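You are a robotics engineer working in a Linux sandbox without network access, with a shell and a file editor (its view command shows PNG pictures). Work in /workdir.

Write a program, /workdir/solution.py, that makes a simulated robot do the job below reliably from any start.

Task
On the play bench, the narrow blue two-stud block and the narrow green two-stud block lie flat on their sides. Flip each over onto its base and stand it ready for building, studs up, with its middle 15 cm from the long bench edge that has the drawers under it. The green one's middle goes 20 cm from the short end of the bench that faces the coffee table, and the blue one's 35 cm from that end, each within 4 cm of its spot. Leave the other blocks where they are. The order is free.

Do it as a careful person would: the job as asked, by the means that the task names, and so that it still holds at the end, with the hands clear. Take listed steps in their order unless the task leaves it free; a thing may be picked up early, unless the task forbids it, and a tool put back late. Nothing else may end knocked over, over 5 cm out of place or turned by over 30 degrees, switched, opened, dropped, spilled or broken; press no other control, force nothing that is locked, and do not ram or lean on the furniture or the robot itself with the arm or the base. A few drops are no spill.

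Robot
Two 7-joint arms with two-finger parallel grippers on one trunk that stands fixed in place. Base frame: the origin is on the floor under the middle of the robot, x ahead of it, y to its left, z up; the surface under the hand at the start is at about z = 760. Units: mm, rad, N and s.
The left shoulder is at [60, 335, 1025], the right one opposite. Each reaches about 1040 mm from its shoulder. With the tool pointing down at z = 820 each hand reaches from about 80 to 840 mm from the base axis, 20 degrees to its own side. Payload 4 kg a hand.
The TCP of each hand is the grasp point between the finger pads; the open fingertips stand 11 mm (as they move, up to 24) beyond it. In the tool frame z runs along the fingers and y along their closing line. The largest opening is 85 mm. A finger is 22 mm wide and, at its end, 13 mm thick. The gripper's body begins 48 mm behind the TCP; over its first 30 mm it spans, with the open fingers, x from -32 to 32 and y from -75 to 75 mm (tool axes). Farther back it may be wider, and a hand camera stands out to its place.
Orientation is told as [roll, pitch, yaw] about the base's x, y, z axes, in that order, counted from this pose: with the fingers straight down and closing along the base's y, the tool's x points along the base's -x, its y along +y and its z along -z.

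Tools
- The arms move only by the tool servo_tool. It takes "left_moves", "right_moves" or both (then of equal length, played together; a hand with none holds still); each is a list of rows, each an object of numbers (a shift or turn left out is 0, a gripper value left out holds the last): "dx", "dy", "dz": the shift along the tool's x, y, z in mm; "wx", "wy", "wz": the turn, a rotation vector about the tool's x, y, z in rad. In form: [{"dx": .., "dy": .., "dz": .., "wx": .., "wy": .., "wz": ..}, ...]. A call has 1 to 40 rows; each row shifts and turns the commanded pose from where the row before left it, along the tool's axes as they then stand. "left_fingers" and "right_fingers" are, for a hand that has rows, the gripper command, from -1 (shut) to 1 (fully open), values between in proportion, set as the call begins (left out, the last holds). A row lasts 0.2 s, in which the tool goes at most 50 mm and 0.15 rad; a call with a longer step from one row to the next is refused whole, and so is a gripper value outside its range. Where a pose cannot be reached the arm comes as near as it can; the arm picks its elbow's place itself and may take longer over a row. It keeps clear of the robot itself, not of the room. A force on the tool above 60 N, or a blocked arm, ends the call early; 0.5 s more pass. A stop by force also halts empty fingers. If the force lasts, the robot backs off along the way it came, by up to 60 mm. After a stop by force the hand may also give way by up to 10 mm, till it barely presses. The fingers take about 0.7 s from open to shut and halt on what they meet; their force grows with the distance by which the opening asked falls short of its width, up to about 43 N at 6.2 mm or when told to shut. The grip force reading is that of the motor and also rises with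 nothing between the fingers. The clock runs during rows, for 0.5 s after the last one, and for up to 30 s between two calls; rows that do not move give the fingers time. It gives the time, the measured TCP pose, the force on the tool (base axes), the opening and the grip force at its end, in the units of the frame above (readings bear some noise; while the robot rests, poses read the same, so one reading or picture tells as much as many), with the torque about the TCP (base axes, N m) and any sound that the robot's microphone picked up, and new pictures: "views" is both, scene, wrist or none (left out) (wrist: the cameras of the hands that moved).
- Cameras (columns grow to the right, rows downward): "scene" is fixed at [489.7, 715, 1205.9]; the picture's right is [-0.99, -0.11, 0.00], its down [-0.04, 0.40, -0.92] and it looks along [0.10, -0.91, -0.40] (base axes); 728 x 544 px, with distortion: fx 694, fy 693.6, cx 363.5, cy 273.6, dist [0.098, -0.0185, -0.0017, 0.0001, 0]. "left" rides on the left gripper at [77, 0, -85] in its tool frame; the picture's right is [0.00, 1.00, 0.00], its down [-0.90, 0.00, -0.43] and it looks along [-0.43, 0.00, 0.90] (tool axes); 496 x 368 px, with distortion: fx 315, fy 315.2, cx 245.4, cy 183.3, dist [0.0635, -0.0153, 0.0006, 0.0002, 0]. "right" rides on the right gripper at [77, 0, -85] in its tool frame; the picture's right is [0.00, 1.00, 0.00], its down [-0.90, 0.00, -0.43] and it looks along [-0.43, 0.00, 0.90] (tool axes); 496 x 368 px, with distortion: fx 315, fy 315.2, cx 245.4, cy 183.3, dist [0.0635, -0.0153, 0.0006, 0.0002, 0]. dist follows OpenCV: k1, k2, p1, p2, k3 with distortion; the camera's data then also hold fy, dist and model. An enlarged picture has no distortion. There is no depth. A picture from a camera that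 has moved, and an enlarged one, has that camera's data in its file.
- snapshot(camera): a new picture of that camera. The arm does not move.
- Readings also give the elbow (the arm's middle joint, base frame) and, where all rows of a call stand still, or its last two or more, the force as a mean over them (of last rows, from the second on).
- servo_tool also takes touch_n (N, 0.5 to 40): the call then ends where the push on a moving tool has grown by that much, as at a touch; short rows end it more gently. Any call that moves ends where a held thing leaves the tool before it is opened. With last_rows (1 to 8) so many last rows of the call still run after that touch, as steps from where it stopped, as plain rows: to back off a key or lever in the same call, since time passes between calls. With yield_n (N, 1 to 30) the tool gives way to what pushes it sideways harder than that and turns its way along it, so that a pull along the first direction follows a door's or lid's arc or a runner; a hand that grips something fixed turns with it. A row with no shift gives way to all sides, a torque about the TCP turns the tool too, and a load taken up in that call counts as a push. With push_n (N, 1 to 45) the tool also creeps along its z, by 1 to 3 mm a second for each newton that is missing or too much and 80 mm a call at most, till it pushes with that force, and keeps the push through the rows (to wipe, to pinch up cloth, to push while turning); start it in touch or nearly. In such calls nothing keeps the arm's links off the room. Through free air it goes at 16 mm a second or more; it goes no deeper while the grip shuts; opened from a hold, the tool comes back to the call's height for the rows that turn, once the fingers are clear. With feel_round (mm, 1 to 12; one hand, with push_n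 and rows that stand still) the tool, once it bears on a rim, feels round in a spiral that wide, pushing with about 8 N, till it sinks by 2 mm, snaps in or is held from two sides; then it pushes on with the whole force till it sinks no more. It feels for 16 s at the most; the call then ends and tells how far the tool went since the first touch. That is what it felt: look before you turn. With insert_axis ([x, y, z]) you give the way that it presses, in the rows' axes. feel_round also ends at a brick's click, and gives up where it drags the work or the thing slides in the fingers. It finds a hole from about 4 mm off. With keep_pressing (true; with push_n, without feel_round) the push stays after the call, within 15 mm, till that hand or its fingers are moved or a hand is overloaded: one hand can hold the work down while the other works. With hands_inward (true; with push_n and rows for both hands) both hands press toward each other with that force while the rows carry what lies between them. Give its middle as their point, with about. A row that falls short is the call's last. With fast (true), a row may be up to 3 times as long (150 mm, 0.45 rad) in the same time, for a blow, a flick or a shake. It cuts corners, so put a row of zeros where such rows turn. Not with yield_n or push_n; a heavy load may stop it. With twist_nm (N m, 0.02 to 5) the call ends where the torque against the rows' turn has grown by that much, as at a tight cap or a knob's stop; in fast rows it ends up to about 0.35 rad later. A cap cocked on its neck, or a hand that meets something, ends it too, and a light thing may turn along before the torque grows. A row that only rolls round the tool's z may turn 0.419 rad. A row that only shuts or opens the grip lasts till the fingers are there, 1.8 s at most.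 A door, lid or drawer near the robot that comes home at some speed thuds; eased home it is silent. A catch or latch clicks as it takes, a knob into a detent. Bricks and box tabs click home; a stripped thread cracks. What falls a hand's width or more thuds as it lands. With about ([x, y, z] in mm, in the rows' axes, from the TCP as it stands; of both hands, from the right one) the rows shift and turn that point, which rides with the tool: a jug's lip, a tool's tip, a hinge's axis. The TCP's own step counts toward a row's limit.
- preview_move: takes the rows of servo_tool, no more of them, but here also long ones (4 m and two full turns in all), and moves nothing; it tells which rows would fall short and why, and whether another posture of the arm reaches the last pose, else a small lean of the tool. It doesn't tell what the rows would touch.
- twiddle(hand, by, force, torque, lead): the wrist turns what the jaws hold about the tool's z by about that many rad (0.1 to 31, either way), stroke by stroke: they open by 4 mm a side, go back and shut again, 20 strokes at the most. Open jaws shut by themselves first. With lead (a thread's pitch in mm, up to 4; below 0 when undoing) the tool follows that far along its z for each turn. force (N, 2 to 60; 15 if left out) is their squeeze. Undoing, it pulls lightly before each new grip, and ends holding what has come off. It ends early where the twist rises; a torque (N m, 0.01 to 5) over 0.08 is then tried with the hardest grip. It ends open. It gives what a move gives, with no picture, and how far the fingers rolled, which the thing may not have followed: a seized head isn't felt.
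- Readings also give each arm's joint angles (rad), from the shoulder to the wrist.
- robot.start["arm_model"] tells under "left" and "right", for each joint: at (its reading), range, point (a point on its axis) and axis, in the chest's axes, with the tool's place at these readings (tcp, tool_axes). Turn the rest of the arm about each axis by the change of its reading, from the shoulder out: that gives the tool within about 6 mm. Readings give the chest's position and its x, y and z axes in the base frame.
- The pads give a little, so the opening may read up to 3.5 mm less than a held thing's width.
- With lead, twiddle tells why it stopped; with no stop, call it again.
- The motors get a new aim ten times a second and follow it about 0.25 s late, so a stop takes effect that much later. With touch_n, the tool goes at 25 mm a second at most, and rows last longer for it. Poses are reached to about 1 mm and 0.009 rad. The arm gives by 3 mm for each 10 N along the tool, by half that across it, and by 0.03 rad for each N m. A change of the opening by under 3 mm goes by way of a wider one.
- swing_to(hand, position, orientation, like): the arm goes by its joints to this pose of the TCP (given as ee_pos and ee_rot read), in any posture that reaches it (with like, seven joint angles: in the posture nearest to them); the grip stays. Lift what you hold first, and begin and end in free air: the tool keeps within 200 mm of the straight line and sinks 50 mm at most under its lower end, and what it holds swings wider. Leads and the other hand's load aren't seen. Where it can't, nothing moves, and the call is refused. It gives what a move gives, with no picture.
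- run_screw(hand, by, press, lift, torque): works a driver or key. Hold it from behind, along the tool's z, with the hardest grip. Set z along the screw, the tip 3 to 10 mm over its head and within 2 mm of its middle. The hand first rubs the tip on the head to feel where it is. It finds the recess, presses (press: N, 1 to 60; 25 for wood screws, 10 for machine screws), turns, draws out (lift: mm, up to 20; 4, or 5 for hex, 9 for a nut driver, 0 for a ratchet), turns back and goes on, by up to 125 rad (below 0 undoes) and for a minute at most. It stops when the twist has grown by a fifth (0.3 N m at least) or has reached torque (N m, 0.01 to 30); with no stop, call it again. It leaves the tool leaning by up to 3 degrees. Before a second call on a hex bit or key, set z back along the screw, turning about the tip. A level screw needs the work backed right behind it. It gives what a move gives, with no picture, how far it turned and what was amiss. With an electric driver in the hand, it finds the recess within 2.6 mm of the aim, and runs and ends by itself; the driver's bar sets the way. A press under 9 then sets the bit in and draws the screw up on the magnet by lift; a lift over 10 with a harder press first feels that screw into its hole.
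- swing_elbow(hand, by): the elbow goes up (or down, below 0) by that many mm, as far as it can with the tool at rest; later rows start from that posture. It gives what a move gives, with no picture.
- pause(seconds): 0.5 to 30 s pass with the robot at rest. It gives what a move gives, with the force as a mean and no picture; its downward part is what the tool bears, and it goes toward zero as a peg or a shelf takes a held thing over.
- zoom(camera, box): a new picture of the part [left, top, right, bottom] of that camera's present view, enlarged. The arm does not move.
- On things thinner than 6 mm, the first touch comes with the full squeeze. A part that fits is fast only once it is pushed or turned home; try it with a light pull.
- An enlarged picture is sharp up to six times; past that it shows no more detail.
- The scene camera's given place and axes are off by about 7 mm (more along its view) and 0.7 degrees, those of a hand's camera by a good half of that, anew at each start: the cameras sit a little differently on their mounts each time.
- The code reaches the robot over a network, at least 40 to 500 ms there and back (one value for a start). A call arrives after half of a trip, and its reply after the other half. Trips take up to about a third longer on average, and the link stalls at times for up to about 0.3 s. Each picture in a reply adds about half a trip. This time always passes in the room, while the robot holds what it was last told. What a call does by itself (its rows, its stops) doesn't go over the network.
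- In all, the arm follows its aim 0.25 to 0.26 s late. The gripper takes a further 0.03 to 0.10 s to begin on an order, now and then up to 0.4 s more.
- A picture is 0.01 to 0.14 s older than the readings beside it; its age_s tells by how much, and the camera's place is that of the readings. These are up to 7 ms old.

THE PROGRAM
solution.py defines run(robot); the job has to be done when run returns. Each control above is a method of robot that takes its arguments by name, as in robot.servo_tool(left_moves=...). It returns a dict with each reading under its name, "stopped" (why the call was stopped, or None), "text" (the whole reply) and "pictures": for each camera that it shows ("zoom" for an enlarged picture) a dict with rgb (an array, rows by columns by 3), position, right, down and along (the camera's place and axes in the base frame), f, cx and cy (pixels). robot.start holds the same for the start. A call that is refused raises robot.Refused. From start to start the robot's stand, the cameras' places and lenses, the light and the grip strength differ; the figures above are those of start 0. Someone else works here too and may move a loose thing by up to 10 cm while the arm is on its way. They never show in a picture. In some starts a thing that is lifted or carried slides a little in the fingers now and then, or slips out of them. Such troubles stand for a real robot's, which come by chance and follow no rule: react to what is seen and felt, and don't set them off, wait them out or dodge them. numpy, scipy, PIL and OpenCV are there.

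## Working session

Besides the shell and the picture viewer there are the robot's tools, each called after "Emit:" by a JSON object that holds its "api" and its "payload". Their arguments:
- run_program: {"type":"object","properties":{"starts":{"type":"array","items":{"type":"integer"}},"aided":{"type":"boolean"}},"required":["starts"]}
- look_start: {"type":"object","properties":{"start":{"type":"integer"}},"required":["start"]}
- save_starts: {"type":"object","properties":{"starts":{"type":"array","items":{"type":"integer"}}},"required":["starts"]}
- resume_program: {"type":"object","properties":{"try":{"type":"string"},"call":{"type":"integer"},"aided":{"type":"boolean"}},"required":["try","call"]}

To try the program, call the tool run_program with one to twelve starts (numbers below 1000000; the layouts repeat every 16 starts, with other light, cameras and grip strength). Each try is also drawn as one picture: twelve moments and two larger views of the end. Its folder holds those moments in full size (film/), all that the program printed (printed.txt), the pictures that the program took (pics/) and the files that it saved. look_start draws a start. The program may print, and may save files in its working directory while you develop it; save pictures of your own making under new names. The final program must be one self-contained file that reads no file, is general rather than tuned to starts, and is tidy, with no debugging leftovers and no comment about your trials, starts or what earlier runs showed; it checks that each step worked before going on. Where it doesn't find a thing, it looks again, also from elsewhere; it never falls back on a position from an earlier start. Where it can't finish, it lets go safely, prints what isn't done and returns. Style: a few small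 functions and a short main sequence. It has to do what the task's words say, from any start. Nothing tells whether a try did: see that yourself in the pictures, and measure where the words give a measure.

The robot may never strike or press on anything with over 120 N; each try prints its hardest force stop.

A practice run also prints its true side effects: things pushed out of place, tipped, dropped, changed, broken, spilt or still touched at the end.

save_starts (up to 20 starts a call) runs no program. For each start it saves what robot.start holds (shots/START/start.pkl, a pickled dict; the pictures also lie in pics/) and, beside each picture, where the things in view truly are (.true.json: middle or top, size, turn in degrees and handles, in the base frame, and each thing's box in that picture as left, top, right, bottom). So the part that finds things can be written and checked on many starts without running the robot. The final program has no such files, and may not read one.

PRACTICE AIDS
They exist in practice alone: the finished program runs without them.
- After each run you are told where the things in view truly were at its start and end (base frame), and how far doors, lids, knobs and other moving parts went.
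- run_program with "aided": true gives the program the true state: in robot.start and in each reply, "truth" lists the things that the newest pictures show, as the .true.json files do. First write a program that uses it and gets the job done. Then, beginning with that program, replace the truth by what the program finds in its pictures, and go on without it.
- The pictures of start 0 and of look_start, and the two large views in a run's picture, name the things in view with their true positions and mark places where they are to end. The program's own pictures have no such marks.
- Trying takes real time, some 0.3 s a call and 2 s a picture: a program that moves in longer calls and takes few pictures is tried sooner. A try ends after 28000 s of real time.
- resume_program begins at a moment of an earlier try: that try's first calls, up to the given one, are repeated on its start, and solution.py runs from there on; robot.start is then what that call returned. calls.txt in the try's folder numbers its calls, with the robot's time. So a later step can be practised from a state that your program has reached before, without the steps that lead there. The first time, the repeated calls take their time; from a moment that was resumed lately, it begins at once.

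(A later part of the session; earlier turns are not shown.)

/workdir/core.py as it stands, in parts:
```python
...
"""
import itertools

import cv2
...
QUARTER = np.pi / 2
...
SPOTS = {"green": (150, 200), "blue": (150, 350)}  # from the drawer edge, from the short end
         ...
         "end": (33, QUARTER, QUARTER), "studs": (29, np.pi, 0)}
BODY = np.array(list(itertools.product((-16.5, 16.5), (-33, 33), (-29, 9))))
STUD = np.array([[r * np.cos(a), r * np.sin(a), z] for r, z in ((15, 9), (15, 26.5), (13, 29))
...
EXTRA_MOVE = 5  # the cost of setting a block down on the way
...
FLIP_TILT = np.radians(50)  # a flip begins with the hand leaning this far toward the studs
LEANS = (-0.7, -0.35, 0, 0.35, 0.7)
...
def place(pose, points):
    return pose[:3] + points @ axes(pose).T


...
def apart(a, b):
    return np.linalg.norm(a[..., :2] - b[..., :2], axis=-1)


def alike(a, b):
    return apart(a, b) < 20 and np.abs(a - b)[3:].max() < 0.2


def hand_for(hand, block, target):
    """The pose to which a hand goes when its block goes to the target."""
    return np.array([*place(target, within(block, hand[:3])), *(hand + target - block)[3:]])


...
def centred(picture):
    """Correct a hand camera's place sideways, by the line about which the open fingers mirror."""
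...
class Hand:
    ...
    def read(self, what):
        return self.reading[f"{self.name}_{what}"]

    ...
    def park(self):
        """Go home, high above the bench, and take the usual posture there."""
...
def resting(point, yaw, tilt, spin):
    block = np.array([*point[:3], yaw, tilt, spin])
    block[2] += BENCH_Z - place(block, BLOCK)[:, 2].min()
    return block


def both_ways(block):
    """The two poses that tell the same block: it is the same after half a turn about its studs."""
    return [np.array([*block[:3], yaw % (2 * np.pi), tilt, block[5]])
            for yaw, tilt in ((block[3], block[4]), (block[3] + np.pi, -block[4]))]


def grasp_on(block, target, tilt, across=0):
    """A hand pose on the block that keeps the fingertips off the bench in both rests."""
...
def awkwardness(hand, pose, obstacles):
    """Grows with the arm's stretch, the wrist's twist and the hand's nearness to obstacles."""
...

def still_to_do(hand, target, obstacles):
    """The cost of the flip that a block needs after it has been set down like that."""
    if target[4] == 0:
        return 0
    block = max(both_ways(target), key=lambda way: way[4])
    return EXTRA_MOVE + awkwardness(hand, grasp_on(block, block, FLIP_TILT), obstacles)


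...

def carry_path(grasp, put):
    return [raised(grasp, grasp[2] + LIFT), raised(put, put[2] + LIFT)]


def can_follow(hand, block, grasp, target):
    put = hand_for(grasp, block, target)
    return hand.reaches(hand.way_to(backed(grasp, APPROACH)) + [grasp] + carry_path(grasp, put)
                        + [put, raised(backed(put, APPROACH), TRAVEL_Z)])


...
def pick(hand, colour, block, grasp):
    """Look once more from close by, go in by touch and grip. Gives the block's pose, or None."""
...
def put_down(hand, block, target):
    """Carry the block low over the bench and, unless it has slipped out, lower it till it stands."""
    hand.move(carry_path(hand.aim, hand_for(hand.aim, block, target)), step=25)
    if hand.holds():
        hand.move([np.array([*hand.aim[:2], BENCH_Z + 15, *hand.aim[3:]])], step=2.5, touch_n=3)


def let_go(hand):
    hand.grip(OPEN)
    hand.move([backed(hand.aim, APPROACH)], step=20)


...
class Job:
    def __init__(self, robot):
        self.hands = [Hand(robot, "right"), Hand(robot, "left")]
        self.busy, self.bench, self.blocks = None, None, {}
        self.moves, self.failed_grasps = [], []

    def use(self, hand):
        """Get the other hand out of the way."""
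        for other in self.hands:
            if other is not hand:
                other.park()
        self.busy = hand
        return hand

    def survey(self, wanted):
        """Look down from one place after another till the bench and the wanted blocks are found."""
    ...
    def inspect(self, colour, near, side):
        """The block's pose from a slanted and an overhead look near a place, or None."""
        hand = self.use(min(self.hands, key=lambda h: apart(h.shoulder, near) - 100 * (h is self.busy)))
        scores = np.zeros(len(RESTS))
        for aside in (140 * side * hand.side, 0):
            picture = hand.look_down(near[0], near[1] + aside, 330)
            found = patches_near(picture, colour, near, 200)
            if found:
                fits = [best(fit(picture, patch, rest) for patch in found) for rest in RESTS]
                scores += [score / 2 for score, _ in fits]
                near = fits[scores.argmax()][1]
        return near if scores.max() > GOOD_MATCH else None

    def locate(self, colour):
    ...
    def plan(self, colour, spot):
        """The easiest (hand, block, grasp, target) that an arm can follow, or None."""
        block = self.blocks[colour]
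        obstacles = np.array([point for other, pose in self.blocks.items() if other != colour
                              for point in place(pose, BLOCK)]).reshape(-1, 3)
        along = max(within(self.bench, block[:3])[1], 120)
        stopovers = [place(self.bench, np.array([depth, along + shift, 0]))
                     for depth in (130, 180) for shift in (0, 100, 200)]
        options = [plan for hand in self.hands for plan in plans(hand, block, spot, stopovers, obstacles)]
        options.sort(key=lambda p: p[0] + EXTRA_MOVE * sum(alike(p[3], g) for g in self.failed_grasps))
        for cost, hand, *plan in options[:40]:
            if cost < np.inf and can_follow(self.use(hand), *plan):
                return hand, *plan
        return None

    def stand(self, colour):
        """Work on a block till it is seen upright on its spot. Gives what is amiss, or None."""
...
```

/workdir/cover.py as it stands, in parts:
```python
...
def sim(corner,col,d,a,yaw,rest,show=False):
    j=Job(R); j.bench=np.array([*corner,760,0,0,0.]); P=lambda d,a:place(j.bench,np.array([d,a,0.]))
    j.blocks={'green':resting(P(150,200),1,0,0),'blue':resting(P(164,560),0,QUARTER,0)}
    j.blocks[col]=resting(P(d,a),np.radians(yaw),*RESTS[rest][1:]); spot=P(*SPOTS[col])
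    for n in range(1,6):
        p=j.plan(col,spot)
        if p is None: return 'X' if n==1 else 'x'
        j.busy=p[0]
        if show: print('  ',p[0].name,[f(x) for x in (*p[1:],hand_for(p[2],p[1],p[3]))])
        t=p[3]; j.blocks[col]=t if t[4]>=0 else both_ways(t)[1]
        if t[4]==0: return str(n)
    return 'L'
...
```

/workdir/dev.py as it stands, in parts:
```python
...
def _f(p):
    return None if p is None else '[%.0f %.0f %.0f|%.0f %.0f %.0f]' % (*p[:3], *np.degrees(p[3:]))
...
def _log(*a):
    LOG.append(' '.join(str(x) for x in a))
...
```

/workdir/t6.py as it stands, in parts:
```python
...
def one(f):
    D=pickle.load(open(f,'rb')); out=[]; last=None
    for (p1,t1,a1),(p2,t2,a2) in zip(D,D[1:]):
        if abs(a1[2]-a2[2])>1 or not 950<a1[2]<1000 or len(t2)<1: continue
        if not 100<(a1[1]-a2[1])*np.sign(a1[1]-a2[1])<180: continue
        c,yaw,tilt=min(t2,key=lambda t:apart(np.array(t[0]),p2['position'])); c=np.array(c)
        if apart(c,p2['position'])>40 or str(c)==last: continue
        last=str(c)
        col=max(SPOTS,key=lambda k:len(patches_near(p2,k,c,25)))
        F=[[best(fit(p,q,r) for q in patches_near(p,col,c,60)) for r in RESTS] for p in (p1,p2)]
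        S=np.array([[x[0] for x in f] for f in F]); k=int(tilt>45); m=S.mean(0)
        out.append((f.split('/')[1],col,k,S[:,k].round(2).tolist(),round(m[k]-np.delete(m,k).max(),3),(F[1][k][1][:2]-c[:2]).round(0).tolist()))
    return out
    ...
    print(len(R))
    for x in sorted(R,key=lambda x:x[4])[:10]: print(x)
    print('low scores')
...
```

```bash
cd /workdir && for s in 12 23 26 28 30 32; do echo == $s; grep -E 'PLAN|HELD|unreach|None|False' runs/009_start$s/log.txt | grep -v 'changed by as much' | sed -E 's/ j \[.*elb/ elb/' | cut -c1-170; done; grep -h 'changed by as much' runs/00[789]_*/log.txt | grep -v ' 775|' | cut -c1-200
```

```text
== 12
PLAN ('right', ['[777 -289 776|180 90 0]', '[776 -289 786|180 50 0]', '[699 -200 789|60 0 0]'])
  HELD [695 -210 815|-120 40 180] [([714.0, 160.0, 776.0], -90.0, 90), ([700.0, -201.0, 816.0], 150.0, 0)]
PLAN ('left', ['[704 159 776|180 -90 0]', '[694 159 786|180 20 0]', '[679 259 776|270 -90 0]'])
  HELD [678 248 810|-89 20 358] [([678.0, 269.0, 801.0], 0.0, 90), ([700.0, -200.0, 789.0], 150.0, 0)]
PLAN ('left', ['[669 269 776|89 90 0]', '[669 270 786|89 50 0]', '[699 -50 789|300 0 0]'])
PLAN ('left', ['[750 232 776|80 90 0]', '[750 232 786|170 40 0]', '[729 232 776|120 90 0]'])
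  HELD [729 232 811|-150 40 360] [([737.0, 237.0, 802.0], 30.0, 91), ([700.0, -200.0, 789.0], 150.0, 0)]
PLAN ('left', ['[728 236 776|119 90 0]', '[728 237 786|119 50 0]', '[699 -50 789|300 0 0]'])
  HELD [696 -42 816|120 40 180] [([698.0, -47.0, 804.0], -150.0, 35), ([700.0, -200.0, 789.0], 150.0, 0)]
PLAN ('left', ['[692 -50 776|299 90 0]', '[687 -42 786|299 -20 0]', '[679 150 776|240 90 0]'])
  HELD [685 159 810|60 20 180] [([686.0, 162.0, 800.0], 150.0, 90), ([700.0, -200.0, 789.0], 150.0, 0)]
PLAN ('left', ['[676 161 776|240 90 0]', '[676 160 786|240 50 0]', '[699 -50 789|300 0 0]'])
  HELD [695 -43 816|120 40 180] [([698.0, -49.0, 804.0], -150.0, 16), ([700.0, -200.0, 789.0], 150.0, 0)]
PLAN ('left', ['[682 -38 789|120 0 0]', '[682 -38 790|120 40 0]', '[699 -50 789|120 0 0]'])
  HELD [699 -51 815|120 40 -0] [([703.0, -58.0, 815.0], -150.0, 0), ([700.0, -200.0, 789.0], 150.0, 0)]
== 23
PLAN ('right', ['[776 -290 776|180 90 0]', '[775 -290 786|180 50 0]', '[698 -201 789|60 0 0]'])
PLAN ('right', ['[850 -258 776|175 90 0]', '[849 -258 786|175 50 0]', '[698 -201 789|60 0 0]'])
  HELD [695 -210 816|-120 40 180] [([714.0, 160.0, 776.0], -90.0, 90), ([699.0, -201.0, 814.0], 150.0, 0)]
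PLAN ('left', ['[715 161 776|181 -90 0]', '[705 161 786|181 20 0]', '[678 261 776|270 -90 0]'])
  HELD [678 252 811|-90 20 359] [([678.0, 262.0, 802.0], 0.0, 90), ([698.0, -200.0, 789.0], 150.0, 0)]
PLAN ('left', ['[678 263 776|90 90 0]', '[678 264 786|90 50 0]', '[698 -51 789|300 0 0]'])
  HELD [694 -43 816|121 40 180] [([700.0, -52.0, 816.0], -150.0, 0), ([698.0, -200.0, 789.0], 150.0, 0)]
== 26
PLAN ('right', ['[780 -292 776|180 90 0]', '[779 -292 786|180 50 0]', '[704 -204 789|60 0 0]'])
SEEN green None
PLAN ('right', ['[739 -223 776|170 90 0]', '[738 -223 786|170 50 0]', '[704 -204 789|60 0 0]'])
  HELD [699 -213 815|-120 40 180] [([714.0, 160.0, 776.0], -90.0, 90), ([704.0, -205.0, 817.0], 150.0, 1)]
PLAN ('left', ['[718 161 776|180 -90 0]', '[708 161 786|180 20 0]', '[688 261 776|270 -90 0]'])
  HELD [686 252 810|-90 20 360] [([686.0, 260.0, 801.0], 0.0, 90), ([703.0, -205.0, 789.0], 150.0, 0)]
PLAN ('left', ['[691 261 776|90 90 0]', '[691 262 786|90 50 0]', '[705 -54 789|300 0 0]'])
  HELD [700 -44 815|120 40 180] [([705.0, -53.0, 818.0], -150.0, 0), ([703.0, -205.0, 789.0], 150.0, 0)]
== 28
PLAN ('right', ['[781 -290 776|180 90 0]', '[780 -290 786|180 50 0]', '[705 -199 789|60 0 0]'])
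PLAN ('right', ['[721 -342 776|181 90 0]', '[720 -342 786|181 50 0]', '[705 -199 789|60 0 0]'])
  HELD [700 -208 816|-120 40 180] [([714.0, 160.0, 776.0], -90.0, 90), ([706.0, -198.0, 820.0], 150.0, 0)]
PLAN ('left', ['[716 160 776|180 -90 0]', '[706 160 786|180 20 0]', '[681 259 776|270 -90 0]'])
  HELD [681 250 810|-90 20 360] [([681.0, 258.0, 801.0], 0.0, 90), ([706.0, -198.0, 789.0], 150.0, 0)]
PLAN ('left', ['[683 258 776|90 90 0]', '[683 259 786|90 50 0]', '[704 -49 789|300 0 0]'])
  HELD [698 -41 815|120 40 180] [([704.0, -50.0, 817.0], -150.0, 0), ([706.0, -198.0, 789.0], 150.0, 0)]
== 30
PLAN ('right', ['[778 -241 776|180 90 0]', '[777 -241 786|180 50 0]', '[701 -151 789|60 0 0]'])
PLAN ('right', ['[851 -264 776|173 90 0]', '[850 -264 786|173 50 0]', '[701 -151 789|60 0 0]'])
  HELD [696 -159 814|-120 40 180] [([714.0, 210.0, 776.0], -90.0, 90), ([701.0, -151.0, 815.0], 150.0, 0)]
PLAN ('left', ['[717 208 776|180 -90 0]', '[707 208 786|180 0 0]', '[687 209 776|300 -90 0]'])
  HELD [691 201 810|-15 0 315] [([686.0, 208.0, 800.0], 30.0, 90), ([701.0, -150.0, 789.0], 150.0, 0)]
PLAN ('left', ['[690 207 776|120 90 0]', '[690 207 786|120 50 0]', '[703 -1 789|300 0 0]'])
  HELD [700 8 814|121 40 179] [([705.0, -1.0, 816.0], -150.0, 0), ([701.0, -150.0, 789.0], 150.0, 0)]
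== 32
PLAN ('right', ['[725 -241 776|180 90 0]', '[724 -241 786|180 50 0]', '[646 -152 789|90 0 0]'])
SEEN green None
PLAN ('right', ['[780 -180 776|171 90 0]', '[779 -179 786|171 50 0]', '[646 -152 789|90 0 0]'])
  HELD [646 -162 815|-90 40 180] [([664.0, 210.0, 776.0], -90.0, 90), ([646.0, -153.0, 814.0], -180.0, 0)]
PLAN ('left', ['[662 210 776|180 -90 0]', '[652 210 786|180 20 0]', '[626 210 776|270 -90 0]'])
  HELD [626 199 812|-89 20 359] [([626.0, 211.0, 801.0], 0.0, 90), ([647.0, -152.0, 789.0], -180.0, 0)]
PLAN ('left', ['[624 212 776|90 90 0]', '[624 213 786|90 50 0]', '[646 -2 789|270 0 0]'])
  HELD [648 8 815|90 40 180] [([649.0, -2.0, 813.0], -180.0, 0), ([647.0, -152.0, 789.0], -180.0, 0)]
  move right [778 -291 786|180 50 0] miss [-18.3   0.2  22.    0.4  -0.4   0.1] False t=39.0 gap 85.2 j [ 0.1  0.9  0.1  1.8 -0.  -0.4 -0.1] elb 1289 stopped in row 13 (right hand): the force on the t
```

```bash
cd /workdir && cat > stress.py <<'E'


# ======== stress set-up: first put the blocks in awkward places, then run the program
def shove(job, colour, make_target, flips):
    rng = job.rng
    for attempt in range(3):
        block = job.locate(colour)
        for _ in range(30):
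            point, yaw = make_target(rng)
            options = []
            for hand in job.hands:
                for start in both_ways(block):
                    for st, dt, across, leans in flips(start):
                        for lean in leans:
                            for k in (-2, -1, 0, 1, 2):
                                sign = np.pi * (st[4] < 0)
                                target = resting(point, yaw + sign + 2 * np.pi * k, st[4] + dt, st[5])
                                grasp = grasp_on(st, target, lean, across)
                                put = hand_for(grasp, st, target)
                                if 0 <= put[3] <= 2 * np.pi:
                                    options.append((sum(awkwardness(hand, p, np.zeros((0, 3))) for p in (grasp, put)), hand, st, grasp, target))
            options.sort(key=lambda o: o[0])
            good = next((o for o in options[:3] if o[0] < 12 and can_follow(job.use(o[1]), *o[2:])), None)
            if good: break
        else: return
        _, hand, st, grasp, target = good
        _log('SETUP', colour, _f(target))
        held = pick(hand, colour, st, grasp)
        if held is not None:
            put_down(hand, held, target); job.blocks[colour] = resting(hand.aim, *target[3:])
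        let_go(hand)
        if held is not None: return
_run2 = _run
def _run(robot):
    job = Job(robot); job.survey(SPOTS)
    job.rng = rng = np.random.default_rng(int(abs(robot.start['left_ee_pos'][0] * 1000 + robot.start['right_ee_pos'][1] * 10)))
    at = lambda d, a: lambda rng: (place(job.bench, np.array([rng.uniform(*d), rng.uniform(*a), 0])), rng.uniform(0, 2 * np.pi))
    plain = lambda s: [(s, 0, 0, LEANS), (s, 0, QUARTER, LEANS)]
    mode = MODES[rng.integers(len(MODES))]
    _log('SETUP MODE', mode)
    if mode == 'far':
        shove(job, 'green', at((290, 315), (60, 220)), plain); shove(job, 'blue', at((285, 315), (330, 530)), plain)
    if mode == 'edge':
        shove(job, 'green', at((50, 200), (40, 50)), plain); shove(job, 'blue', at((215, 230), (590, 660)), plain)
    if mode == 'close':
        shove(job, 'green', at((140, 160), (220, 240)), plain); shove(job, 'blue', at((110, 190), (325, 340)), plain)
    if mode == 'odd':
        shove(job, 'blue', at((120, 180), (330, 370)), lambda s: [(s, -QUARTER, 0, [FLIP_TILT])] if s[4] < 0 else [])
        job.stand('green')
        def to_end(s):
            s = np.array([*s[:3], (s[3] - QUARTER) % (2 * np.pi), 0, QUARTER])
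            return [(s, QUARTER, 0, [FLIP_TILT - QUARTER]), (s, -QUARTER, 0, [FLIP_TILT])]
        shove(job, 'green', at((140, 160), (190, 210)), to_end)
    for h in job.hands: h.park()
    _log('SETUP DONE')
    class Proxy:
        start = {**robot.start, **robot.pause(seconds=0.5)}
        def __getattr__(self, n): return getattr(robot, n)
    _run2(Proxy())
E
(cat core.py dev.py stress.py; echo "MODES=['odd']") > solution.py
```

```text
(no output)
```

Emit:
{"api": "run_program", "payload": {"starts": [3,4,5], "aided": true}}

```text
start 3: the program ran to its end; ended at 549 s after 277 calls; force stops 0; side effects: none; picture: runs/010_start3/film.png
truly, at the start (base frame, mm): two-stud block middle [664.0, 210.0, 776.0], turned -90.0 degrees; two-stud block middle [726.0, -240.0, 776.0], turned -90.0 degrees; eight-stud block middle [833.0, 310.0, 789.0], turned -47.0 degrees
truly, at the end (base frame, mm): two-stud block middle [629.0, 188.0, 789.0], turned -150.0 degrees; two-stud block middle [648.0, -149.0, 789.0], turned -90.0 degrees; eight-stud block middle [833.0, 310.0, 789.0], turned -47.0 degrees; square block middle [832.0, 434.0, 789.0], turned -42.0 degrees
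The green block stands on its spot.
Not done: the blue block could not be brought upright onto its spot.

start 4: the program ran to its end; ended at 728 s after 355 calls; force stops 0; side effects: none; picture: runs/010_start4/film.png
truly, at the start (base frame, mm): two-stud block middle [714.0, 160.0, 776.0], turned -90.0 degrees; two-stud block middle [776.0, -290.0, 776.0], turned -90.0 degrees
truly, at the end (base frame, mm): two-stud block middle [699.0, -52.0, 789.0], turned -150.0 degrees; two-stud block middle [679.0, -187.0, 789.0], turned 150.0 degrees; square block middle [882.0, 384.0, 789.0], turned -42.0 degrees
Not done: the green block could not be brought upright onto its spot.
The blue block stands on its spot.

start 5: the program ran to its end; ended at 552 s after 259 calls; force stops 0; side effects: none; picture: runs/010_start5/film.png
truly, at the start (base frame, mm): two-stud block middle [714.0, 210.0, 776.0], turned -90.0 degrees; two-stud block middle [776.0, -240.0, 776.0], turned -90.0 degrees
truly, at the end (base frame, mm): two-stud block middle [736.0, 99.0, 789.0], turned 59.0 degrees; two-stud block middle [705.0, -152.0, 789.0], turned -120.0 degrees; eight-stud block middle [883.0, 310.0, 789.0], turned -47.0 degrees
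The green block stands on its spot.
Not done: the blue block could not be brought upright onto its spot.
```

```bash
cd /workdir && for s in 3 4; do echo == $s; awk '/SETUP DONE/{f=1} f' runs/010_start$s/log.txt | grep -E 'PLAN|HELD|unreach|SEEN' | cut -c1-150 | head -24; done
```

```text
== 3
SEEN green [659 -157 793|224 90 90]
PLAN ('right', ['[659 -157 793|224 90 90]', '[657 -159 793|224 50 0]', '[648 -151 789|90 0 90]'])
  HELD [649 -150 818|-90 40 180] [([665.0, -15.0, 789.0], 72.0, 180), ([649.0, -149.0, 816.0], -90.0, 0)]
SEEN green [646 -149 789|1 0 0]
SEEN blue [664 -16 789|-18 180 0]
PLAN ('left', ['[664 -16 789|162 -180 0]', '[664 -16 799|162 20 0]', '[628 184 789|270 -180 0]'])
  HELD [629 185 825|-90 20 360] [([629.0, 186.0, 813.0], 180.0, 180), ([648.0, -149.0, 789.0], -90.0, 0)]
SEEN blue [627 187 789|90 180 0]
PLAN ('left', ['[627 187 789|90 180 0]', '[627 187 799|90 40 0]', '[628 187 789|120 180 0]'])
  HELD [627 187 823|120 40 -0] [([628.0, 186.0, 813.0], -151.0, 180), ([648.0, -149.0, 789.0], -90.0, 0)]
SEEN blue [627 186 789|119 180 0]
PLAN ('left', ['[627 186 789|119 180 0]', '[627 186 799|119 40 0]', '[628 186 789|120 180 0]'])
  HELD [627 189 824|120 40 0] [([629.0, 186.0, 814.0], -150.0, 180), ([648.0, -149.0, 789.0], -90.0, 0)]
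SEEN blue [627 187 789|120 180 0]
PLAN ('left', ['[627 187 789|120 180 0]', '[627 187 799|120 40 0]', '[628 187 789|120 180 0]'])
  HELD [628 186 824|120 40 0] [([628.0, 185.0, 815.0], -150.0, 180), ([648.0, -149.0, 789.0], -90.0, 0)]
SEEN blue [627 187 789|121 180 0]
PLAN ('left', ['[627 187 789|121 180 0]', '[627 187 799|121 40 0]', '[628 187 789|120 180 0]'])
  HELD [628 186 824|120 40 -0] [([628.0, 185.0, 815.0], -151.0, 180), ([648.0, -149.0, 789.0], -90.0, 0)]
SEEN blue [626 187 789|119 180 0]
PLAN ('left', ['[626 187 789|119 180 0]', '[626 187 799|119 40 0]', '[628 187 789|120 180 0]'])
  HELD [628 188 825|120 41 0] [([628.0, 188.0, 815.0], -150.0, 180), ([648.0, -149.0, 789.0], -90.0, 0)]
SEEN blue [627 187 789|120 180 0]
PLAN ('left', ['[627 187 789|120 180 0]', '[627 187 799|120 40 0]', '[628 187 789|120 180 0]'])
== 4
SEEN green [656 -183 789|69 180 0]
PLAN ('right', ['[656 -183 789|69 180 0]', '[656 -183 799|69 0 0]', '[678 -184 789|240 180 0]'])
  HELD [676 -183 825|-30 0 270] [([683.0, -33.0, 789.0], 56.0, 180), ([676.0, -182.0, 789.0], -30.0, 180)]
SEEN green [676 -182 789|60 180 0]
PLAN ('right', ['[676 -182 789|60 180 0]', '[676 -182 799|60 0 0]', '[678 -182 789|240 180 0]'])
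  HELD [678 -182 824|180 0 60] [([683.0, -33.0, 789.0], 56.0, 180), ([679.0, -180.0, 789.0], 150.0, 180)]
SEEN green [678 -181 789|61 180 0]
PLAN ('right', ['[678 -181 789|61 180 0]', '[678 -181 799|61 0 0]', '[678 -181 789|240 180 0]'])
  HELD [676 -181 824|-165 0 405] [([683.0, -33.0, 789.0], 56.0, 180), ([677.0, -181.0, 814.0], -30.0, 180)]
SEEN green [675 -181 789|60 180 0]
PLAN ('right', ['[675 -181 789|60 180 0]', '[675 -181 799|60 0 0]', '[678 -181 789|240 180 0]'])
  HELD [678 -181 824|60 0 180] [([683.0, -33.0, 789.0], 56.0, 180), ([679.0, -181.0, 813.0], 150.0, 180)]
SEEN green [677 -181 789|60 180 0]
PLAN ('right', ['[677 -181 789|240 -180 0]', '[677 -181 799|240 0 0]', '[678 -181 789|60 -180 0]'])
  HELD [678 -180 824|-63 0 123] [([683.0, -33.0, 789.0], 56.0, 180), ([677.0, -182.0, 813.0], -30.0, 180)]
SEEN green [677 -183 789|60 180 0]
PLAN ('right', ['[677 -183 789|60 180 0]', '[677 -183 799|60 0 0]', '[678 -183 789|240 180 0]'])
  HELD [677 -182 824|-165 0 405] [([683.0, -33.0, 789.0], 56.0, 180), ([677.0, -182.0, 789.0], 150.0, 180)]
SEEN green [677 -182 789|61 180 0]
PLAN ('right', ['[677 -182 789|61 180 0]', '[677 -182 799|61 0 0]', '[678 -182 789|240 180 0]'])
  HELD [677 -181 825|-142 0 382] [([683.0, -33.0, 789.0], 56.0, 180), ([677.0, -181.0, 789.0], -30.0, 180)]
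SEEN green [676 -182 789|60 180 0]
PLAN ('right', ['[676 -182 789|240 -180 0]', '[676 -182 799|240 0 0]', '[678 -182 789|60 -180 0]'])
  HELD [678 -182 824|16 0 45] [([683.0, -33.0, 789.0], 56.0, 180), ([677.0, -183.0, 814.0], 150.0, 180)]
```

```bash
cd /workdir && python - <<'E'
s=open('core.py').read()
def rep(a,b):
    global s
    assert s.count(a)==1,(a,s.count(a))
    s=s.replace(a,b)
rep('''"""The cost of the flip that a block needs after it has been set down like that."""''','''"""The cost of the flips that a block needs after it has been set down like that."""''')
rep('''    return EXTRA_MOVE + awkwardness(hand, grasp_on(block, block, FLIP_TILT), obstacles)
''','''    flips = block[4] / QUARTER
    return EXTRA_MOVE * flips ** 2 + awkwardness(hand, grasp_on(block, block, FLIP_TILT), obstacles)
''')
open('core.py','w').write(s)
E
python - <<'E'
import sys; sys.path.insert(0,'/workdir')
import os; os.chdir('/workdir')
from cover import *
for c,col,d,a in (((550,-400),'green',150,200),((550,-400),'blue',150,350),((500,-350),'blue',200,500),((550,-400),'green',280,110)):
    print(c,col,[ ''.join(sim(c,col,d,a,y,r) for y in range(0,360 if r=='end' else 180,45)) for r in ('studs','end','base')],flush=True)
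E
(cat core.py dev.py stress.py; echo "MODES=['odd','far','far','edge','close']") > solution.py
```

```text
(550, -400) green ['LLLL', '22111112', '1111']
(550, -400) blue ['3333', '22111222', '1111']
(500, -350) blue ['3322', '22111112', '1111']
(550, -400) green ['3332', '22211122', '1111']
```

Emit:
{"api": "run_program", "payload": {"starts": [0,3,4,5,8,10,14,15,16,19,20,22], "aided": true}}

```text
start 0: the program ran to its end; ended at 261 s after 118 calls; force stops 0; side effects: none; picture: runs/011_start0/film.png
truly, at the start (base frame, mm): two-stud block middle [664.0, 210.0, 776.0], turned -90.0 degrees; two-stud block middle [726.0, -240.0, 776.0], turned -90.0 degrees; eight-stud block middle [833.0, 310.0, 789.0], turned -47.0 degrees; right bench drawer middle [723.0, 25.0, 632.0], slid to 0.0 (shut 0.0, open 360.0)
truly, at the end (base frame, mm): two-stud block middle [652.0, 5.0, 789.0], turned 180.0 degrees; two-stud block middle [652.0, -146.0, 789.0], turned 180.0 degrees; eight-stud block middle [833.0, 310.0, 789.0], turned -47.0 degrees
truly, parts that move: right bench drawer slides from 0 (shut) to 360 (open) mm: 0 at the start, 0 to 0 on the way, 0 at the end
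The green block stands on its spot.
The blue block stands on its spot.

start 3: the program ran to its end; ended at 243 s after 120 calls; force stops 0; side effects: none; picture: runs/011_start3/film.png
truly, at the start (base frame, mm): two-stud block middle [664.0, 210.0, 776.0], turned -90.0 degrees; two-stud block middle [726.0, -240.0, 776.0], turned -90.0 degrees; eight-stud block middle [833.0, 310.0, 789.0], turned -47.0 degrees
truly, at the end (base frame, mm): two-stud block middle [645.0, -2.0, 789.0], turned 179.0 degrees; two-stud block middle [647.0, -151.0, 789.0], turned 30.0 degrees; eight-stud block middle [833.0, 310.0, 789.0], turned -47.0 degrees; square block middle [832.0, 434.0, 789.0], turned -42.0 degrees
The green block stands on its spot.
The blue block stands on its spot.

start 4: the program ran to its end; ended at 258 s after 127 calls; force stops 0; side effects: none; picture: runs/011_start4/film.png
truly, at the start (base frame, mm): two-stud block middle [714.0, 160.0, 776.0], turned -90.0 degrees; two-stud block middle [776.0, -290.0, 776.0], turned -90.0 degrees
truly, at the end (base frame, mm): two-stud block middle [698.0, -50.0, 789.0], turned -150.0 degrees; two-stud block middle [697.0, -204.0, 789.0], turned 151.0 degrees; square block middle [882.0, 384.0, 789.0], turned -42.0 degrees
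The green block stands on its spot.
The blue block stands on its spot.

start 5: the program ran to its end; ended at 247 s after 112 calls; force stops 0; side effects: none; picture: runs/011_start5/film.png
truly, at the start (base frame, mm): two-stud block middle [714.0, 210.0, 776.0], turned -90.0 degrees; two-stud block middle [776.0, -240.0, 776.0], turned -90.0 degrees
truly, at the end (base frame, mm): two-stud block middle [705.0, -3.0, 789.0], turned -150.0 degrees; two-stud block middle [703.0, -154.0, 789.0], turned 150.0 degrees; eight-stud block middle [883.0, 310.0, 789.0], turned -47.0 degrees
The green block stands on its spot.
The blue block stands on its spot.

start 8: the program ran to its end; ended at 340 s after 169 calls; force stops 0; side effects: none; picture: runs/011_start8/film.png
truly, at the start (base frame, mm): two-stud block middle [714.0, 210.0, 776.0], turned -90.0 degrees; two-stud block middle [776.0, -240.0, 776.0], turned -90.0 degrees
truly, at the end (base frame, mm): two-stud block middle [700.0, -5.0, 789.0], turned 30.0 degrees; two-stud block middle [703.0, -154.0, 789.0], turned -120.0 degrees; eight-stud block middle [883.0, 310.0, 789.0], turned -47.0 degrees
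The green block stands on its spot.
The blue block stands on its spot.

start 10: the program ran to its end; ended at 225 s after 110 calls; force stops 0; side effects: none; picture: runs/011_start10/film.png
truly, at the start (base frame, mm): two-stud block middle [714.0, 160.0, 776.0], turned -90.0 degrees; two-stud block middle [776.0, -290.0, 776.0], turned -90.0 degrees
truly, at the end (base frame, mm): two-stud block middle [696.0, -52.0, 789.0], turned -150.0 degrees; two-stud block middle [695.0, -202.0, 789.0], turned 150.0 degrees
The green block stands on its spot.
The blue block stands on its spot.

start 14: the program ran to its end; ended at 672 s after 309 calls; force stops 0; side effects: none; picture: runs/011_start14/film.png
truly, at the start (base frame, mm): two-stud block middle [714.0, 210.0, 776.0], turned -90.0 degrees; two-stud block middle [776.0, -240.0, 776.0], turned -90.0 degrees
truly, at the end (base frame, mm): two-stud block middle [678.0, 29.0, 789.0], turned 60.0 degrees; two-stud block middle [700.0, -151.0, 789.0], turned -120.0 degrees; eight-stud block middle [883.0, 310.0, 789.0], turned -47.0 degrees
The green block stands on its spot.
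Not done: the blue block could not be brought upright onto its spot.

start 15: the program ran to its end; ended at 190 s after 90 calls; force stops 0; side effects: none; picture: runs/011_start15/film.png
truly, at the start (base frame, mm): two-stud block middle [714.0, 210.0, 776.0], turned -90.0 degrees; two-stud block middle [776.0, -240.0, 776.0], turned -90.0 degrees; eight-stud block middle [883.0, 310.0, 789.0], turned -47.0 degrees
truly, at the end (base frame, mm): two-stud block middle [707.0, -3.0, 789.0], turned -150.0 degrees; two-stud block middle [705.0, -150.0, 789.0], turned 150.0 degrees; eight-stud block middle [883.0, 310.0, 789.0], turned -47.0 degrees
truly, parts that move: right bench drawer slides from 0 (shut) to 360 (open) mm: 0 at the start, 0 to 0 on the way, 0 at the end; middle bench drawer slides from 0 (shut) to 360 (open) mm: 0 at the start, 0 to 0 on the way, 0 at the end
The green block stands on its spot.
The blue block stands on its spot.

start 16: the program ran to its end; ended at 293 s after 120 calls; force stops 0; side effects: none; picture: runs/011_start16/film.png
truly, at the start (base frame, mm): two-stud block middle [664.0, 210.0, 776.0], turned -90.0 degrees; two-stud block middle [726.0, -240.0, 776.0], turned -90.0 degrees; eight-stud block middle [833.0, 310.0, 789.0], turned -47.0 degrees
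truly, at the end (base frame, mm): two-stud block middle [648.0, -3.0, 789.0], turned 0.0 degrees; two-stud block middle [651.0, -152.0, 789.0], turned -90.0 degrees
The green block stands on its spot.
The blue block stands on its spot.

start 19: the program ran to its end; ended at 228 s after 113 calls; force stops 0; side effects: none; picture: runs/011_start19/film.png
truly, at the start (base frame, mm): two-stud block middle [664.0, 210.0, 776.0], turned -90.0 degrees; two-stud block middle [726.0, -240.0, 776.0], turned -90.0 degrees
truly, at the end (base frame, mm): two-stud block middle [647.0, 3.0, 789.0], turned -180.0 degrees; two-stud block middle [646.0, -146.0, 789.0], turned 180.0 degrees; eight-stud block middle [833.0, 310.0, 789.0], turned -47.0 degrees; square block middle [832.0, 434.0, 789.0], turned -42.0 degrees
The green block stands on its spot.
The blue block stands on its spot.

start 20: the program ran to its end; ended at 278 s after 141 calls; force stops 0; side effects: none; picture: runs/011_start20/film.png
truly, at the start (base frame, mm): two-stud block middle [714.0, 160.0, 776.0], turned -90.0 degrees; two-stud block middle [776.0, -290.0, 776.0], turned -90.0 degrees; eight-stud block middle [883.0, 260.0, 789.0], turned -47.0 degrees
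truly, at the end (base frame, mm): two-stud block middle [703.0, -47.0, 789.0], turned -120.0 degrees; two-stud block middle [702.0, -197.0, 789.0], turned 150.0 degrees; square block middle [882.0, 384.0, 789.0], turned -42.0 degrees
truly, parts that move: right bench drawer slides from 0 (shut) to 360 (open) mm: 0 at the start, 0 to 0 on the way, 0 at the end; middle bench drawer slides from 0 (shut) to 360 (open) mm: 0 at the start, 0 to 0 on the way, 0 at the end
The green block stands on its spot.
The blue block stands on its spot.

start 22: the program ran to its end; ended at 281 s after 133 calls; force stops 0; side effects: none; picture: runs/011_start22/film.png
truly, at the start (base frame, mm): two-stud block middle [664.0, 210.0, 776.0], turned -90.0 degrees; two-stud block middle [726.0, -240.0, 776.0], turned -90.0 degrees
truly, at the end (base frame, mm): two-stud block middle [648.0, -1.0, 789.0], turned -180.0 degrees; two-stud block middle [650.0, -151.0, 789.0], turned 180.0 degrees; eight-stud block middle [833.0, 310.0, 789.0], turned -47.0 degrees; square block middle [832.0, 434.0, 789.0], turned -42.0 degrees
The green block stands on its spot.
The blue block stands on its spot.
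```

```bash
cd /workdir && for s in 0 3 4 5 8 10 15 16 19 20 22; do echo -n "== $s $(grep 'SETUP MODE' runs/011_start$s/log.txt | cut -d' ' -f3): "; awk '/SETUP DONE/{f=1} f' runs/011_start$s/log.txt | grep -E 'PLAN|unreach|None' | sed -E "s/PLAN \('(.)[a-z]*', \['([^']*)', '\[[^|]*\|([^]]*)\]'.*/\1\2(\3)/" | cut -c1-60 | tr '\n' ' '; echo; done; echo; awk '/SETUP DONE/{f=1} f' runs/011_start14/log.txt | grep -E 'PLAN|HELD|unreach|SEEN' | cut -c1-150 | head -24; grep -hE 'False' runs/011_*/log.txt | grep -v ' 775|' | grep -v 'left t' | cut -c1-220
```

```text
== 0 far: r[813 -240 776|113 90 0](203 40 0) r[683 -228 776|149 90 0](149 50 0) l[790 21 776|171 -90 0](171 40 0) l[631 221 776|90 90 0](90 50 0) 
== 3 far: r[790 -216 776|262 90 0](262 50 0) l[809 155 776|126 -90 0](126 40 0) l[625 355 776|270 90 0](270 50 0) 
== 4 far: r[855 -188 776|230 90 0](230 50 0) l[840 43 776|193 -90 0](193 40 0) l[679 247 776|89 90 0](89 50 0) 
== 5 far: r[852 -251 776|145 90 0](145 50 0) l[845 15 776|39 90 0](129 40 0) l[684 114 776|119 90 0](119 50 0) 
== 8 odd: r[702 -149 793|165 90 90](165 50 0) l[706 11 789|10 180 0](100 40 0) l[704 12 789|11 180 0](101 20 0) SEEN blue None l[683 113 789|119 180 0](119 50 0) l[684 313 776|90 90 0](90 50 0) 
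== 10 far: r[857 -287 776|165 90 0](165 50 0) l[831 -35 776|69 90 0](159 40 0) l[675 64 776|119 90 0](119 50 0) 
== 15 close: r[718 -120 776|250 90 0](250 50 0) l[678 -19 776|131 90 0](131 50 0) 
== 16 odd: r[656 -144 793|247 90 90](247 50 0) l[670 5 789|85 180 0](85 50 0) l[626 205 776|90 90 0](90 50 0) 
== 19 far: r[793 -153 776|259 90 0](259 50 0) l[786 -6 776|45 90 0](135 40 0) l[678 93 776|119 90 0](119 50 0) 
== 20 edge: r[677 -357 776|219 90 0](219 50 0) l[770 197 776|142 -90 0](232 40 0) r[716 179 776|252 90 0](252 50 0) SEEN blue None r[724 127 776|264 90 0](264 50 0) 
== 22 close: r[644 -115 776|254 -90 0](254 0 0) r[679 -119 776|270 90 0](270 50 0) l[644 -15 776|141 -90 0](141 20 0) l[625 182 776|239 90 0](239 50 0) 

SEEN green [701 -157 793|109 90 90]
PLAN ('left', ['[701 -157 793|109 90 90]', '[704 -166 793|109 40 0]', '[681 -157 793|150 90 90]'])
SEEN green [701 -157 793|110 90 90]
PLAN ('right', ['[701 -157 793|110 90 90]', '[704 -166 793|110 20 0]', '[681 -157 793|180 90 90]'])
SEEN green [699 -159 793|111 90 90]
PLAN ('right', ['[699 -159 793|111 90 90]', '[699 -159 793|201 40 0]', '[681 -159 793|150 90 90]'])
  HELD [681 -159 819|-120 40 360] [([675.0, 16.0, 789.0], -10.0, 180), ([680.0, -158.0, 818.0], 141.0, 92)]
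SEEN green [681 -158 793|149 90 90]
PLAN ('right', ['[681 -158 793|149 90 90]', '[679 -156 793|149 50 0]', '[701 -150 789|60 0 90]'])
  HELD [701 -152 818|-120 40 180] [([675.0, 16.0, 789.0], -10.0, 180), ([701.0, -152.0, 816.0], -120.0, 1)]
SEEN green [700 -152 789|150 0 0]
SEEN blue [674 16 789|80 180 0]
PLAN ('left', ['[674 16 789|80 180 0]', '[674 16 799|80 40 0]', '[681 16 789|150 180 0]'])
  HELD [681 16 824|150 40 -0] [([680.0, 17.0, 815.0], 60.0, 180), ([700.0, -151.0, 789.0], -120.0, 0)]
SEEN blue [685 17 789|150 180 0]
PLAN ('left', ['[685 17 789|150 180 0]', '[685 17 799|150 40 0]', '[681 17 789|150 180 0]'])
  HELD [681 16 825|150 40 0] [([678.0, 18.0, 814.0], 60.0, 180), ([700.0, -151.0, 789.0], -120.0, 0)]
SEEN blue [682 19 789|150 180 0]
PLAN ('left', ['[682 19 789|150 180 0]', '[682 19 799|150 40 0]', '[681 19 789|150 180 0]'])
  HELD [680 20 824|150 40 -0] [([678.0, 21.0, 814.0], 60.0, 180), ([700.0, -151.0, 789.0], -120.0, 0)]
SEEN blue [682 20 789|150 180 0]
PLAN ('left', ['[682 20 789|150 180 0]', '[682 20 799|150 40 0]', '[681 20 789|150 180 0]'])
  HELD [680 20 824|150 40 0] [([676.0, 22.0, 814.0], 60.0, 180), ([700.0, -151.0, 789.0], -120.0, 0)]
SEEN blue [680 22 789|150 0 0]
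  move right [808 42 979|180 25 0] miss [ -3.  -34.9   0.2   0.3  -0.6  -0.4] False t=160.4 gap 85.0 j [ 0.5  1.2  0.   0.   0.2  1.5 -0.5] elb 1163 
  move right [808 42 979|180 25 0] miss [-15.5 -19.9   4.4  -0.1  -0.4   0.1] False t=169.6 gap 85.0 j [ 0.5  1.2  0.   0.   0.2  1.5 -0.5] elb 1167 
  move right [813 22 979|180 25 0] miss [  0.2 -38.    2.    0.1  -0.   -0.2] False t=148.2 gap 85.0 j [ 0.5  1.2 -0.3  0.   0.5  1.5 -0.5] elb 1163 
  move right [813 22 979|180 25 0] miss [-10.  -17.    3.5   0.1  -0.3   0.2] False t=157.6 gap 85.0 j [ 0.5  1.2  0.1  0.   0.1  1.5 -0.5] elb 1171 
```

```bash
cd /workdir && python - <<'E'
s=open('core.py').read()
def rep(a,b):
    global s
    assert s.count(a)==1,(a,s.count(a))
    s=s.replace(a,b)
def between(a,b,new):
    global s
    i=s.index(a); j=s.index(b,i) if b else len(s); s=s[:i]+new+s[j:]
between('def still_to_do','def carry_path','''def still_to_do(hands, target, obstacles):
    """The cost of the flips that a block needs after it has been set down like that."""
    if target[4] == 0:
        return 0
    block = max(both_ways(target), key=lambda way: way[4])
    next_grasp = grasp_on(block, block, FLIP_TILT)
    return (EXTRA_MOVE * (block[4] / QUARTER) ** 2
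            + min(awkwardness(hand, next_grasp, obstacles) for hand in hands))


def plans(hands, block, spot, stopovers, obstacles):
    """Each (cost, hand, block, grasp, target) that flips the block by a quarter turn or moves it.

    A block that ends upright goes to its spot, any other to a stopover.
    """
    for start, (flip, across) in product(both_ways(block), ((QUARTER, 0), (0, 0), (0, QUARTER))):
        if flip and start[4] <= 0:
            continue
        tilt = start[4] - flip
        grasps = [grasp_on(start, resting(spot, 0, tilt, start[5]), lean, across)
                  for lean in ([FLIP_TILT] if flip else LEANS)]
        picks = [(awkwardness(hand, grasp, obstacles) + 2 * across, hand, grasp)
                 for hand, grasp in product(hands, grasps)]
        for point, yaw in product(stopovers if tilt else [spot], np.radians(range(0, 361, 30))):
            turn = yaw - grasps[0][3]
            target = resting(point, start[3] + turn, tilt, start[5])
            rest = apart(start, target) / 200 + abs(turn) / 3 + still_to_do(hands, target, obstacles)
            for cost, hand, grasp in picks:
                if cost + rest < np.inf:
                    cost += rest + awkwardness(hand, hand_for(grasp, start, target), obstacles)
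                    yield cost, hand, start, grasp, target


''')
rep('import itertools\n','from itertools import product\n'); s=s.replace('itertools.product','product')
between('        options = [plan for hand','        for cost, hand, *plan','''        options = sorted(plans(self.hands, block, spot, stopovers, obstacles), key=lambda plan:
                         plan[0] + EXTRA_MOVE * sum(alike(plan[3], g) for g in self.failed_grasps))
''')
rep('        self.busy, self.bench, self.blocks = None, None, {}\n','        self.bench, self.blocks = None, {}\n')
rep('        self.busy = hand\n','')
rep('''min(self.hands, key=lambda h: apart(h.shoulder, near) - 100 * (h is self.busy))''','''min(self.hands, key=lambda hand: apart(hand.shoulder, near))''')
open('core.py','w').write(s)
t=open('t6.py').read()
t=t.replace("k=int(tilt>45)","k=0 if tilt<45 else 3 if tilt>135 else 2 if c[2]>785 else 1")
t=t.replace("        col=max(","        p1,p2=centred(p1),centred(p2)\n        col=max(")
t=t.replace("if not 100<(a1[1]-a2[1])*np.sign(a1[1]-a2[1])<180: continue","if not 100<abs(a1[1]-a2[1])<180: continue")
t=t.replace("        F=[[","        if k==1 and len(out)%3: continue\n        F=[[")
t=t.replace("    for x in sorted(R,key=lambda x:x[4])[:10]: print(x)","    for k in range(4):\n        print('rest',k,sum(x[2]==k for x in R))\n        for x in sorted([x for x in R if x[2]==k],key=lambda x:x[4])[:4]: print(x)")
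t=t.replace("round(m[k]-np.delete(m,k).max(),3)","round(float(m[k]-np.delete(m,k).max()),3),").replace("),,","),").replace(".round(0).tolist()))",".round(0).tolist(),(S[:,0]-S[:,3]).round(3).tolist()))")
open('t6.py','w').write(t)
E
sed -i 's/        j.busy=p\[0\]//' cover.py; python cover.py; python - <<'E'
import sys; sys.path.insert(0,'/workdir')
import os; os.chdir('/workdir')
from cover import *
for c,col,d,a in (((550,-400),'green',150,200),((550,-350),'blue',130,366),((550,-400),'green',280,110)):
    print(c,col,[ ''.join(sim(c,col,d,a,y,r) for y in range(0,360 if r=='end' else 180,60)) for r in ('studs','end','base')],flush=True)
E
time python t6.py 'runs/0[01][0189]_*/data.pkl'
```

```text
(500, -350)
   right ['[726 -240 776|180 90 0]', '[725 -240 786|180 50 0]', '[650 -150 789|90 0 0]', '[650 -160 790|90 -40 0]']
   left ['[664 210 776|180 -90 0]', '[654 210 786|180 20 0]', '[630 210 776|270 -90 0]', '[630 200 786|270 20 0]']
   left ['[630 210 776|90 90 0]', '[630 211 786|90 50 0]', '[650 0 789|270 0 0]', '[650 10 790|270 -40 0]']
1.8331866264343262
(550, -350)
   right ['[776 -240 776|180 90 0]', '[775 -240 786|180 50 0]', '[700 -150 789|60 0 0]', '[695 -158 790|60 -40 0]']
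   left ['[714 210 776|180 -90 0]', '[704 210 786|180 0 0]', '[680 210 776|300 -90 0]', '[685 201 786|300 0 0]']
   left ['[680 210 776|120 90 0]', '[680 211 786|120 50 0]', '[700 0 789|300 0 0]', '[695 8 790|300 -40 0]']
1.343778133392334
(550, -400)
   right ['[776 -290 776|180 90 0]', '[775 -290 786|180 50 0]', '[700 -200 789|60 0 0]', '[695 -208 790|60 -40 0]']
   left ['[714 160 776|180 -90 0]', '[704 160 786|180 40 0]', '[680 160 776|90 -90 0]', '[680 170 786|90 40 0]']
   right ['[680 160 776|270 90 0]', '[680 159 786|270 50 0]', '[700 -50 789|330 0 0]', '[692 -45 790|330 -40 0]']
1.333552360534668
(550, -400) green ['332', '221112', '111']
(550, -350) blue ['332', '221122', '111']
(550, -400) green ['332', '221112', '111']multiprocessing.pool.RemoteTraceback: 
"""
Traceback (most recent call last):
  File "/workdir/t6.py", line 14, in one
    if k==1 and len(out)%3: continue
       ^
UnboundLocalError: cannot access local variable 'k' where it is not associated with a value
"""

The above exception was the direct cause of the following exception:

Traceback (most recent call last):
  File "/workdir/t6.py", line 20, in <module>
    R=[x for o in Pool(2).map(one,sorted(glob.glob(sys.argv[1]))) for x in o]
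                  ~~~~~~~~~~~^^^^^^^^^^^^^^^^^^^^^^^^^^^^^^^^^^^^
UnboundLocalError: cannot access local variable 'k' where it is not associated with a value

real	0m1.426s
user	0m1.129s
sys	0m0.327s
```

```bash
cd /workdir && sed -i 's/        if k==1 and len(out)%3: continue/        if 45<tilt<135 and c[2]<785 and int(c[0]+c[1])%3: continue/' t6.py && time python t6.py 'runs/0[01][0189]_*/data.pkl'
```

```text
287
rest 0 154
('008_start20', 'blue', 0, [0.9, 0.98], 0.01, [-4.0, 0.0], [0.014, 0.006])
('010_start5', 'green', 0, [0.94, 0.98], 0.014, [2.0, -0.0], [0.03, -0.002])
('010_start5', 'green', 0, [0.94, 0.98], 0.015, [2.0, -0.0], [0.028, 0.002])
('010_start5', 'green', 0, [0.94, 0.98], 0.015, [2.0, -0.0], [0.032, -0.002])
rest 1 68
('008_start17', 'green', 1, [0.89, 0.97], 0.158, [3.0, 1.0], [0.015, -0.011])
('011_start0', 'green', 1, [0.9, 0.97], 0.166, [1.0, -1.0], [0.006, -0.017])
('011_start20', 'blue', 1, [0.89, 0.98], 0.166, [-3.0, 1.0], [-0.003, -0.007])
('009_start26', 'blue', 1, [0.97, 0.98], 0.172, [4.0, -0.0], [0.016, -0.005])
rest 2 7
('011_start16', 'green', 2, [0.92, 0.97], 0.048, [0.0, 0.0], [-0.032, -0.0])
('011_start14', 'green', 2, [0.92, 0.97], 0.055, [-1.0, -1.0], [-0.006, 0.008])
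('011_start14', 'green', 2, [0.93, 0.97], 0.056, [-0.0, -1.0], [-0.007, -0.001])
('010_start5', 'green', 2, [0.98, 0.97], 0.073, [3.0, 0.0], [-0.048, 0.001])
rest 3 58
('011_start14', 'blue', 3, [0.86, 0.98], -0.01, [4.0, 0.0], [0.018, 0.002])
('010_start5', 'blue', 3, [0.85, 0.98], -0.007, [5.0, 2.0], [0.014, -0.0])
('010_start5', 'blue', 3, [0.84, 0.98], -0.006, [5.0, 2.0], [0.013, -0.001])
('010_start5', 'blue', 3, [0.87, 0.98], -0.004, [5.0, 2.0], [0.006, 0.001])
low scores
('011_start8', 'blue', 3, [0.26, 0.98], -0.001, [-1.0, -0.0], [0.012, -0.011])
('010_start5', 'blue', 3, [0.82, 0.99], -0.002, [5.0, 1.0], [0.009, -0.005])
('010_start5', 'blue', 3, [0.84, 0.98], -0.006, [5.0, 2.0], [0.013, -0.001])
('010_start5', 'blue', 3, [0.85, 0.98], -0.007, [5.0, 2.0], [0.014, -0.0])
('010_start5', 'blue', 3, [0.85, 0.98], -0.002, [5.0, 2.0], [0.006, -0.002])
errors
('009_start12', 'blue', 0, [0.94, 0.98], 0.022, [-10.0, 0.0], [0.043, -0.0])
('008_start17', 'blue', 0, [0.95, 0.98], 0.022, [-9.0, 1.0], [0.046, -0.001])
('009_start12', 'blue', 0, [0.94, 0.98], 0.021, [-9.0, -1.0], [0.042, -0.0])
('009_start12', 'blue', 1, [0.96, 0.97], 0.207, [-9.0, -0.0], [-0.018, -0.016])
('009_start25', 'green', 1, [0.96, 0.97], 0.224, [7.0, 1.0], [0.02, -0.03])
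real	8m59.519s
user	16m18.196s
sys	0m13.932s
```

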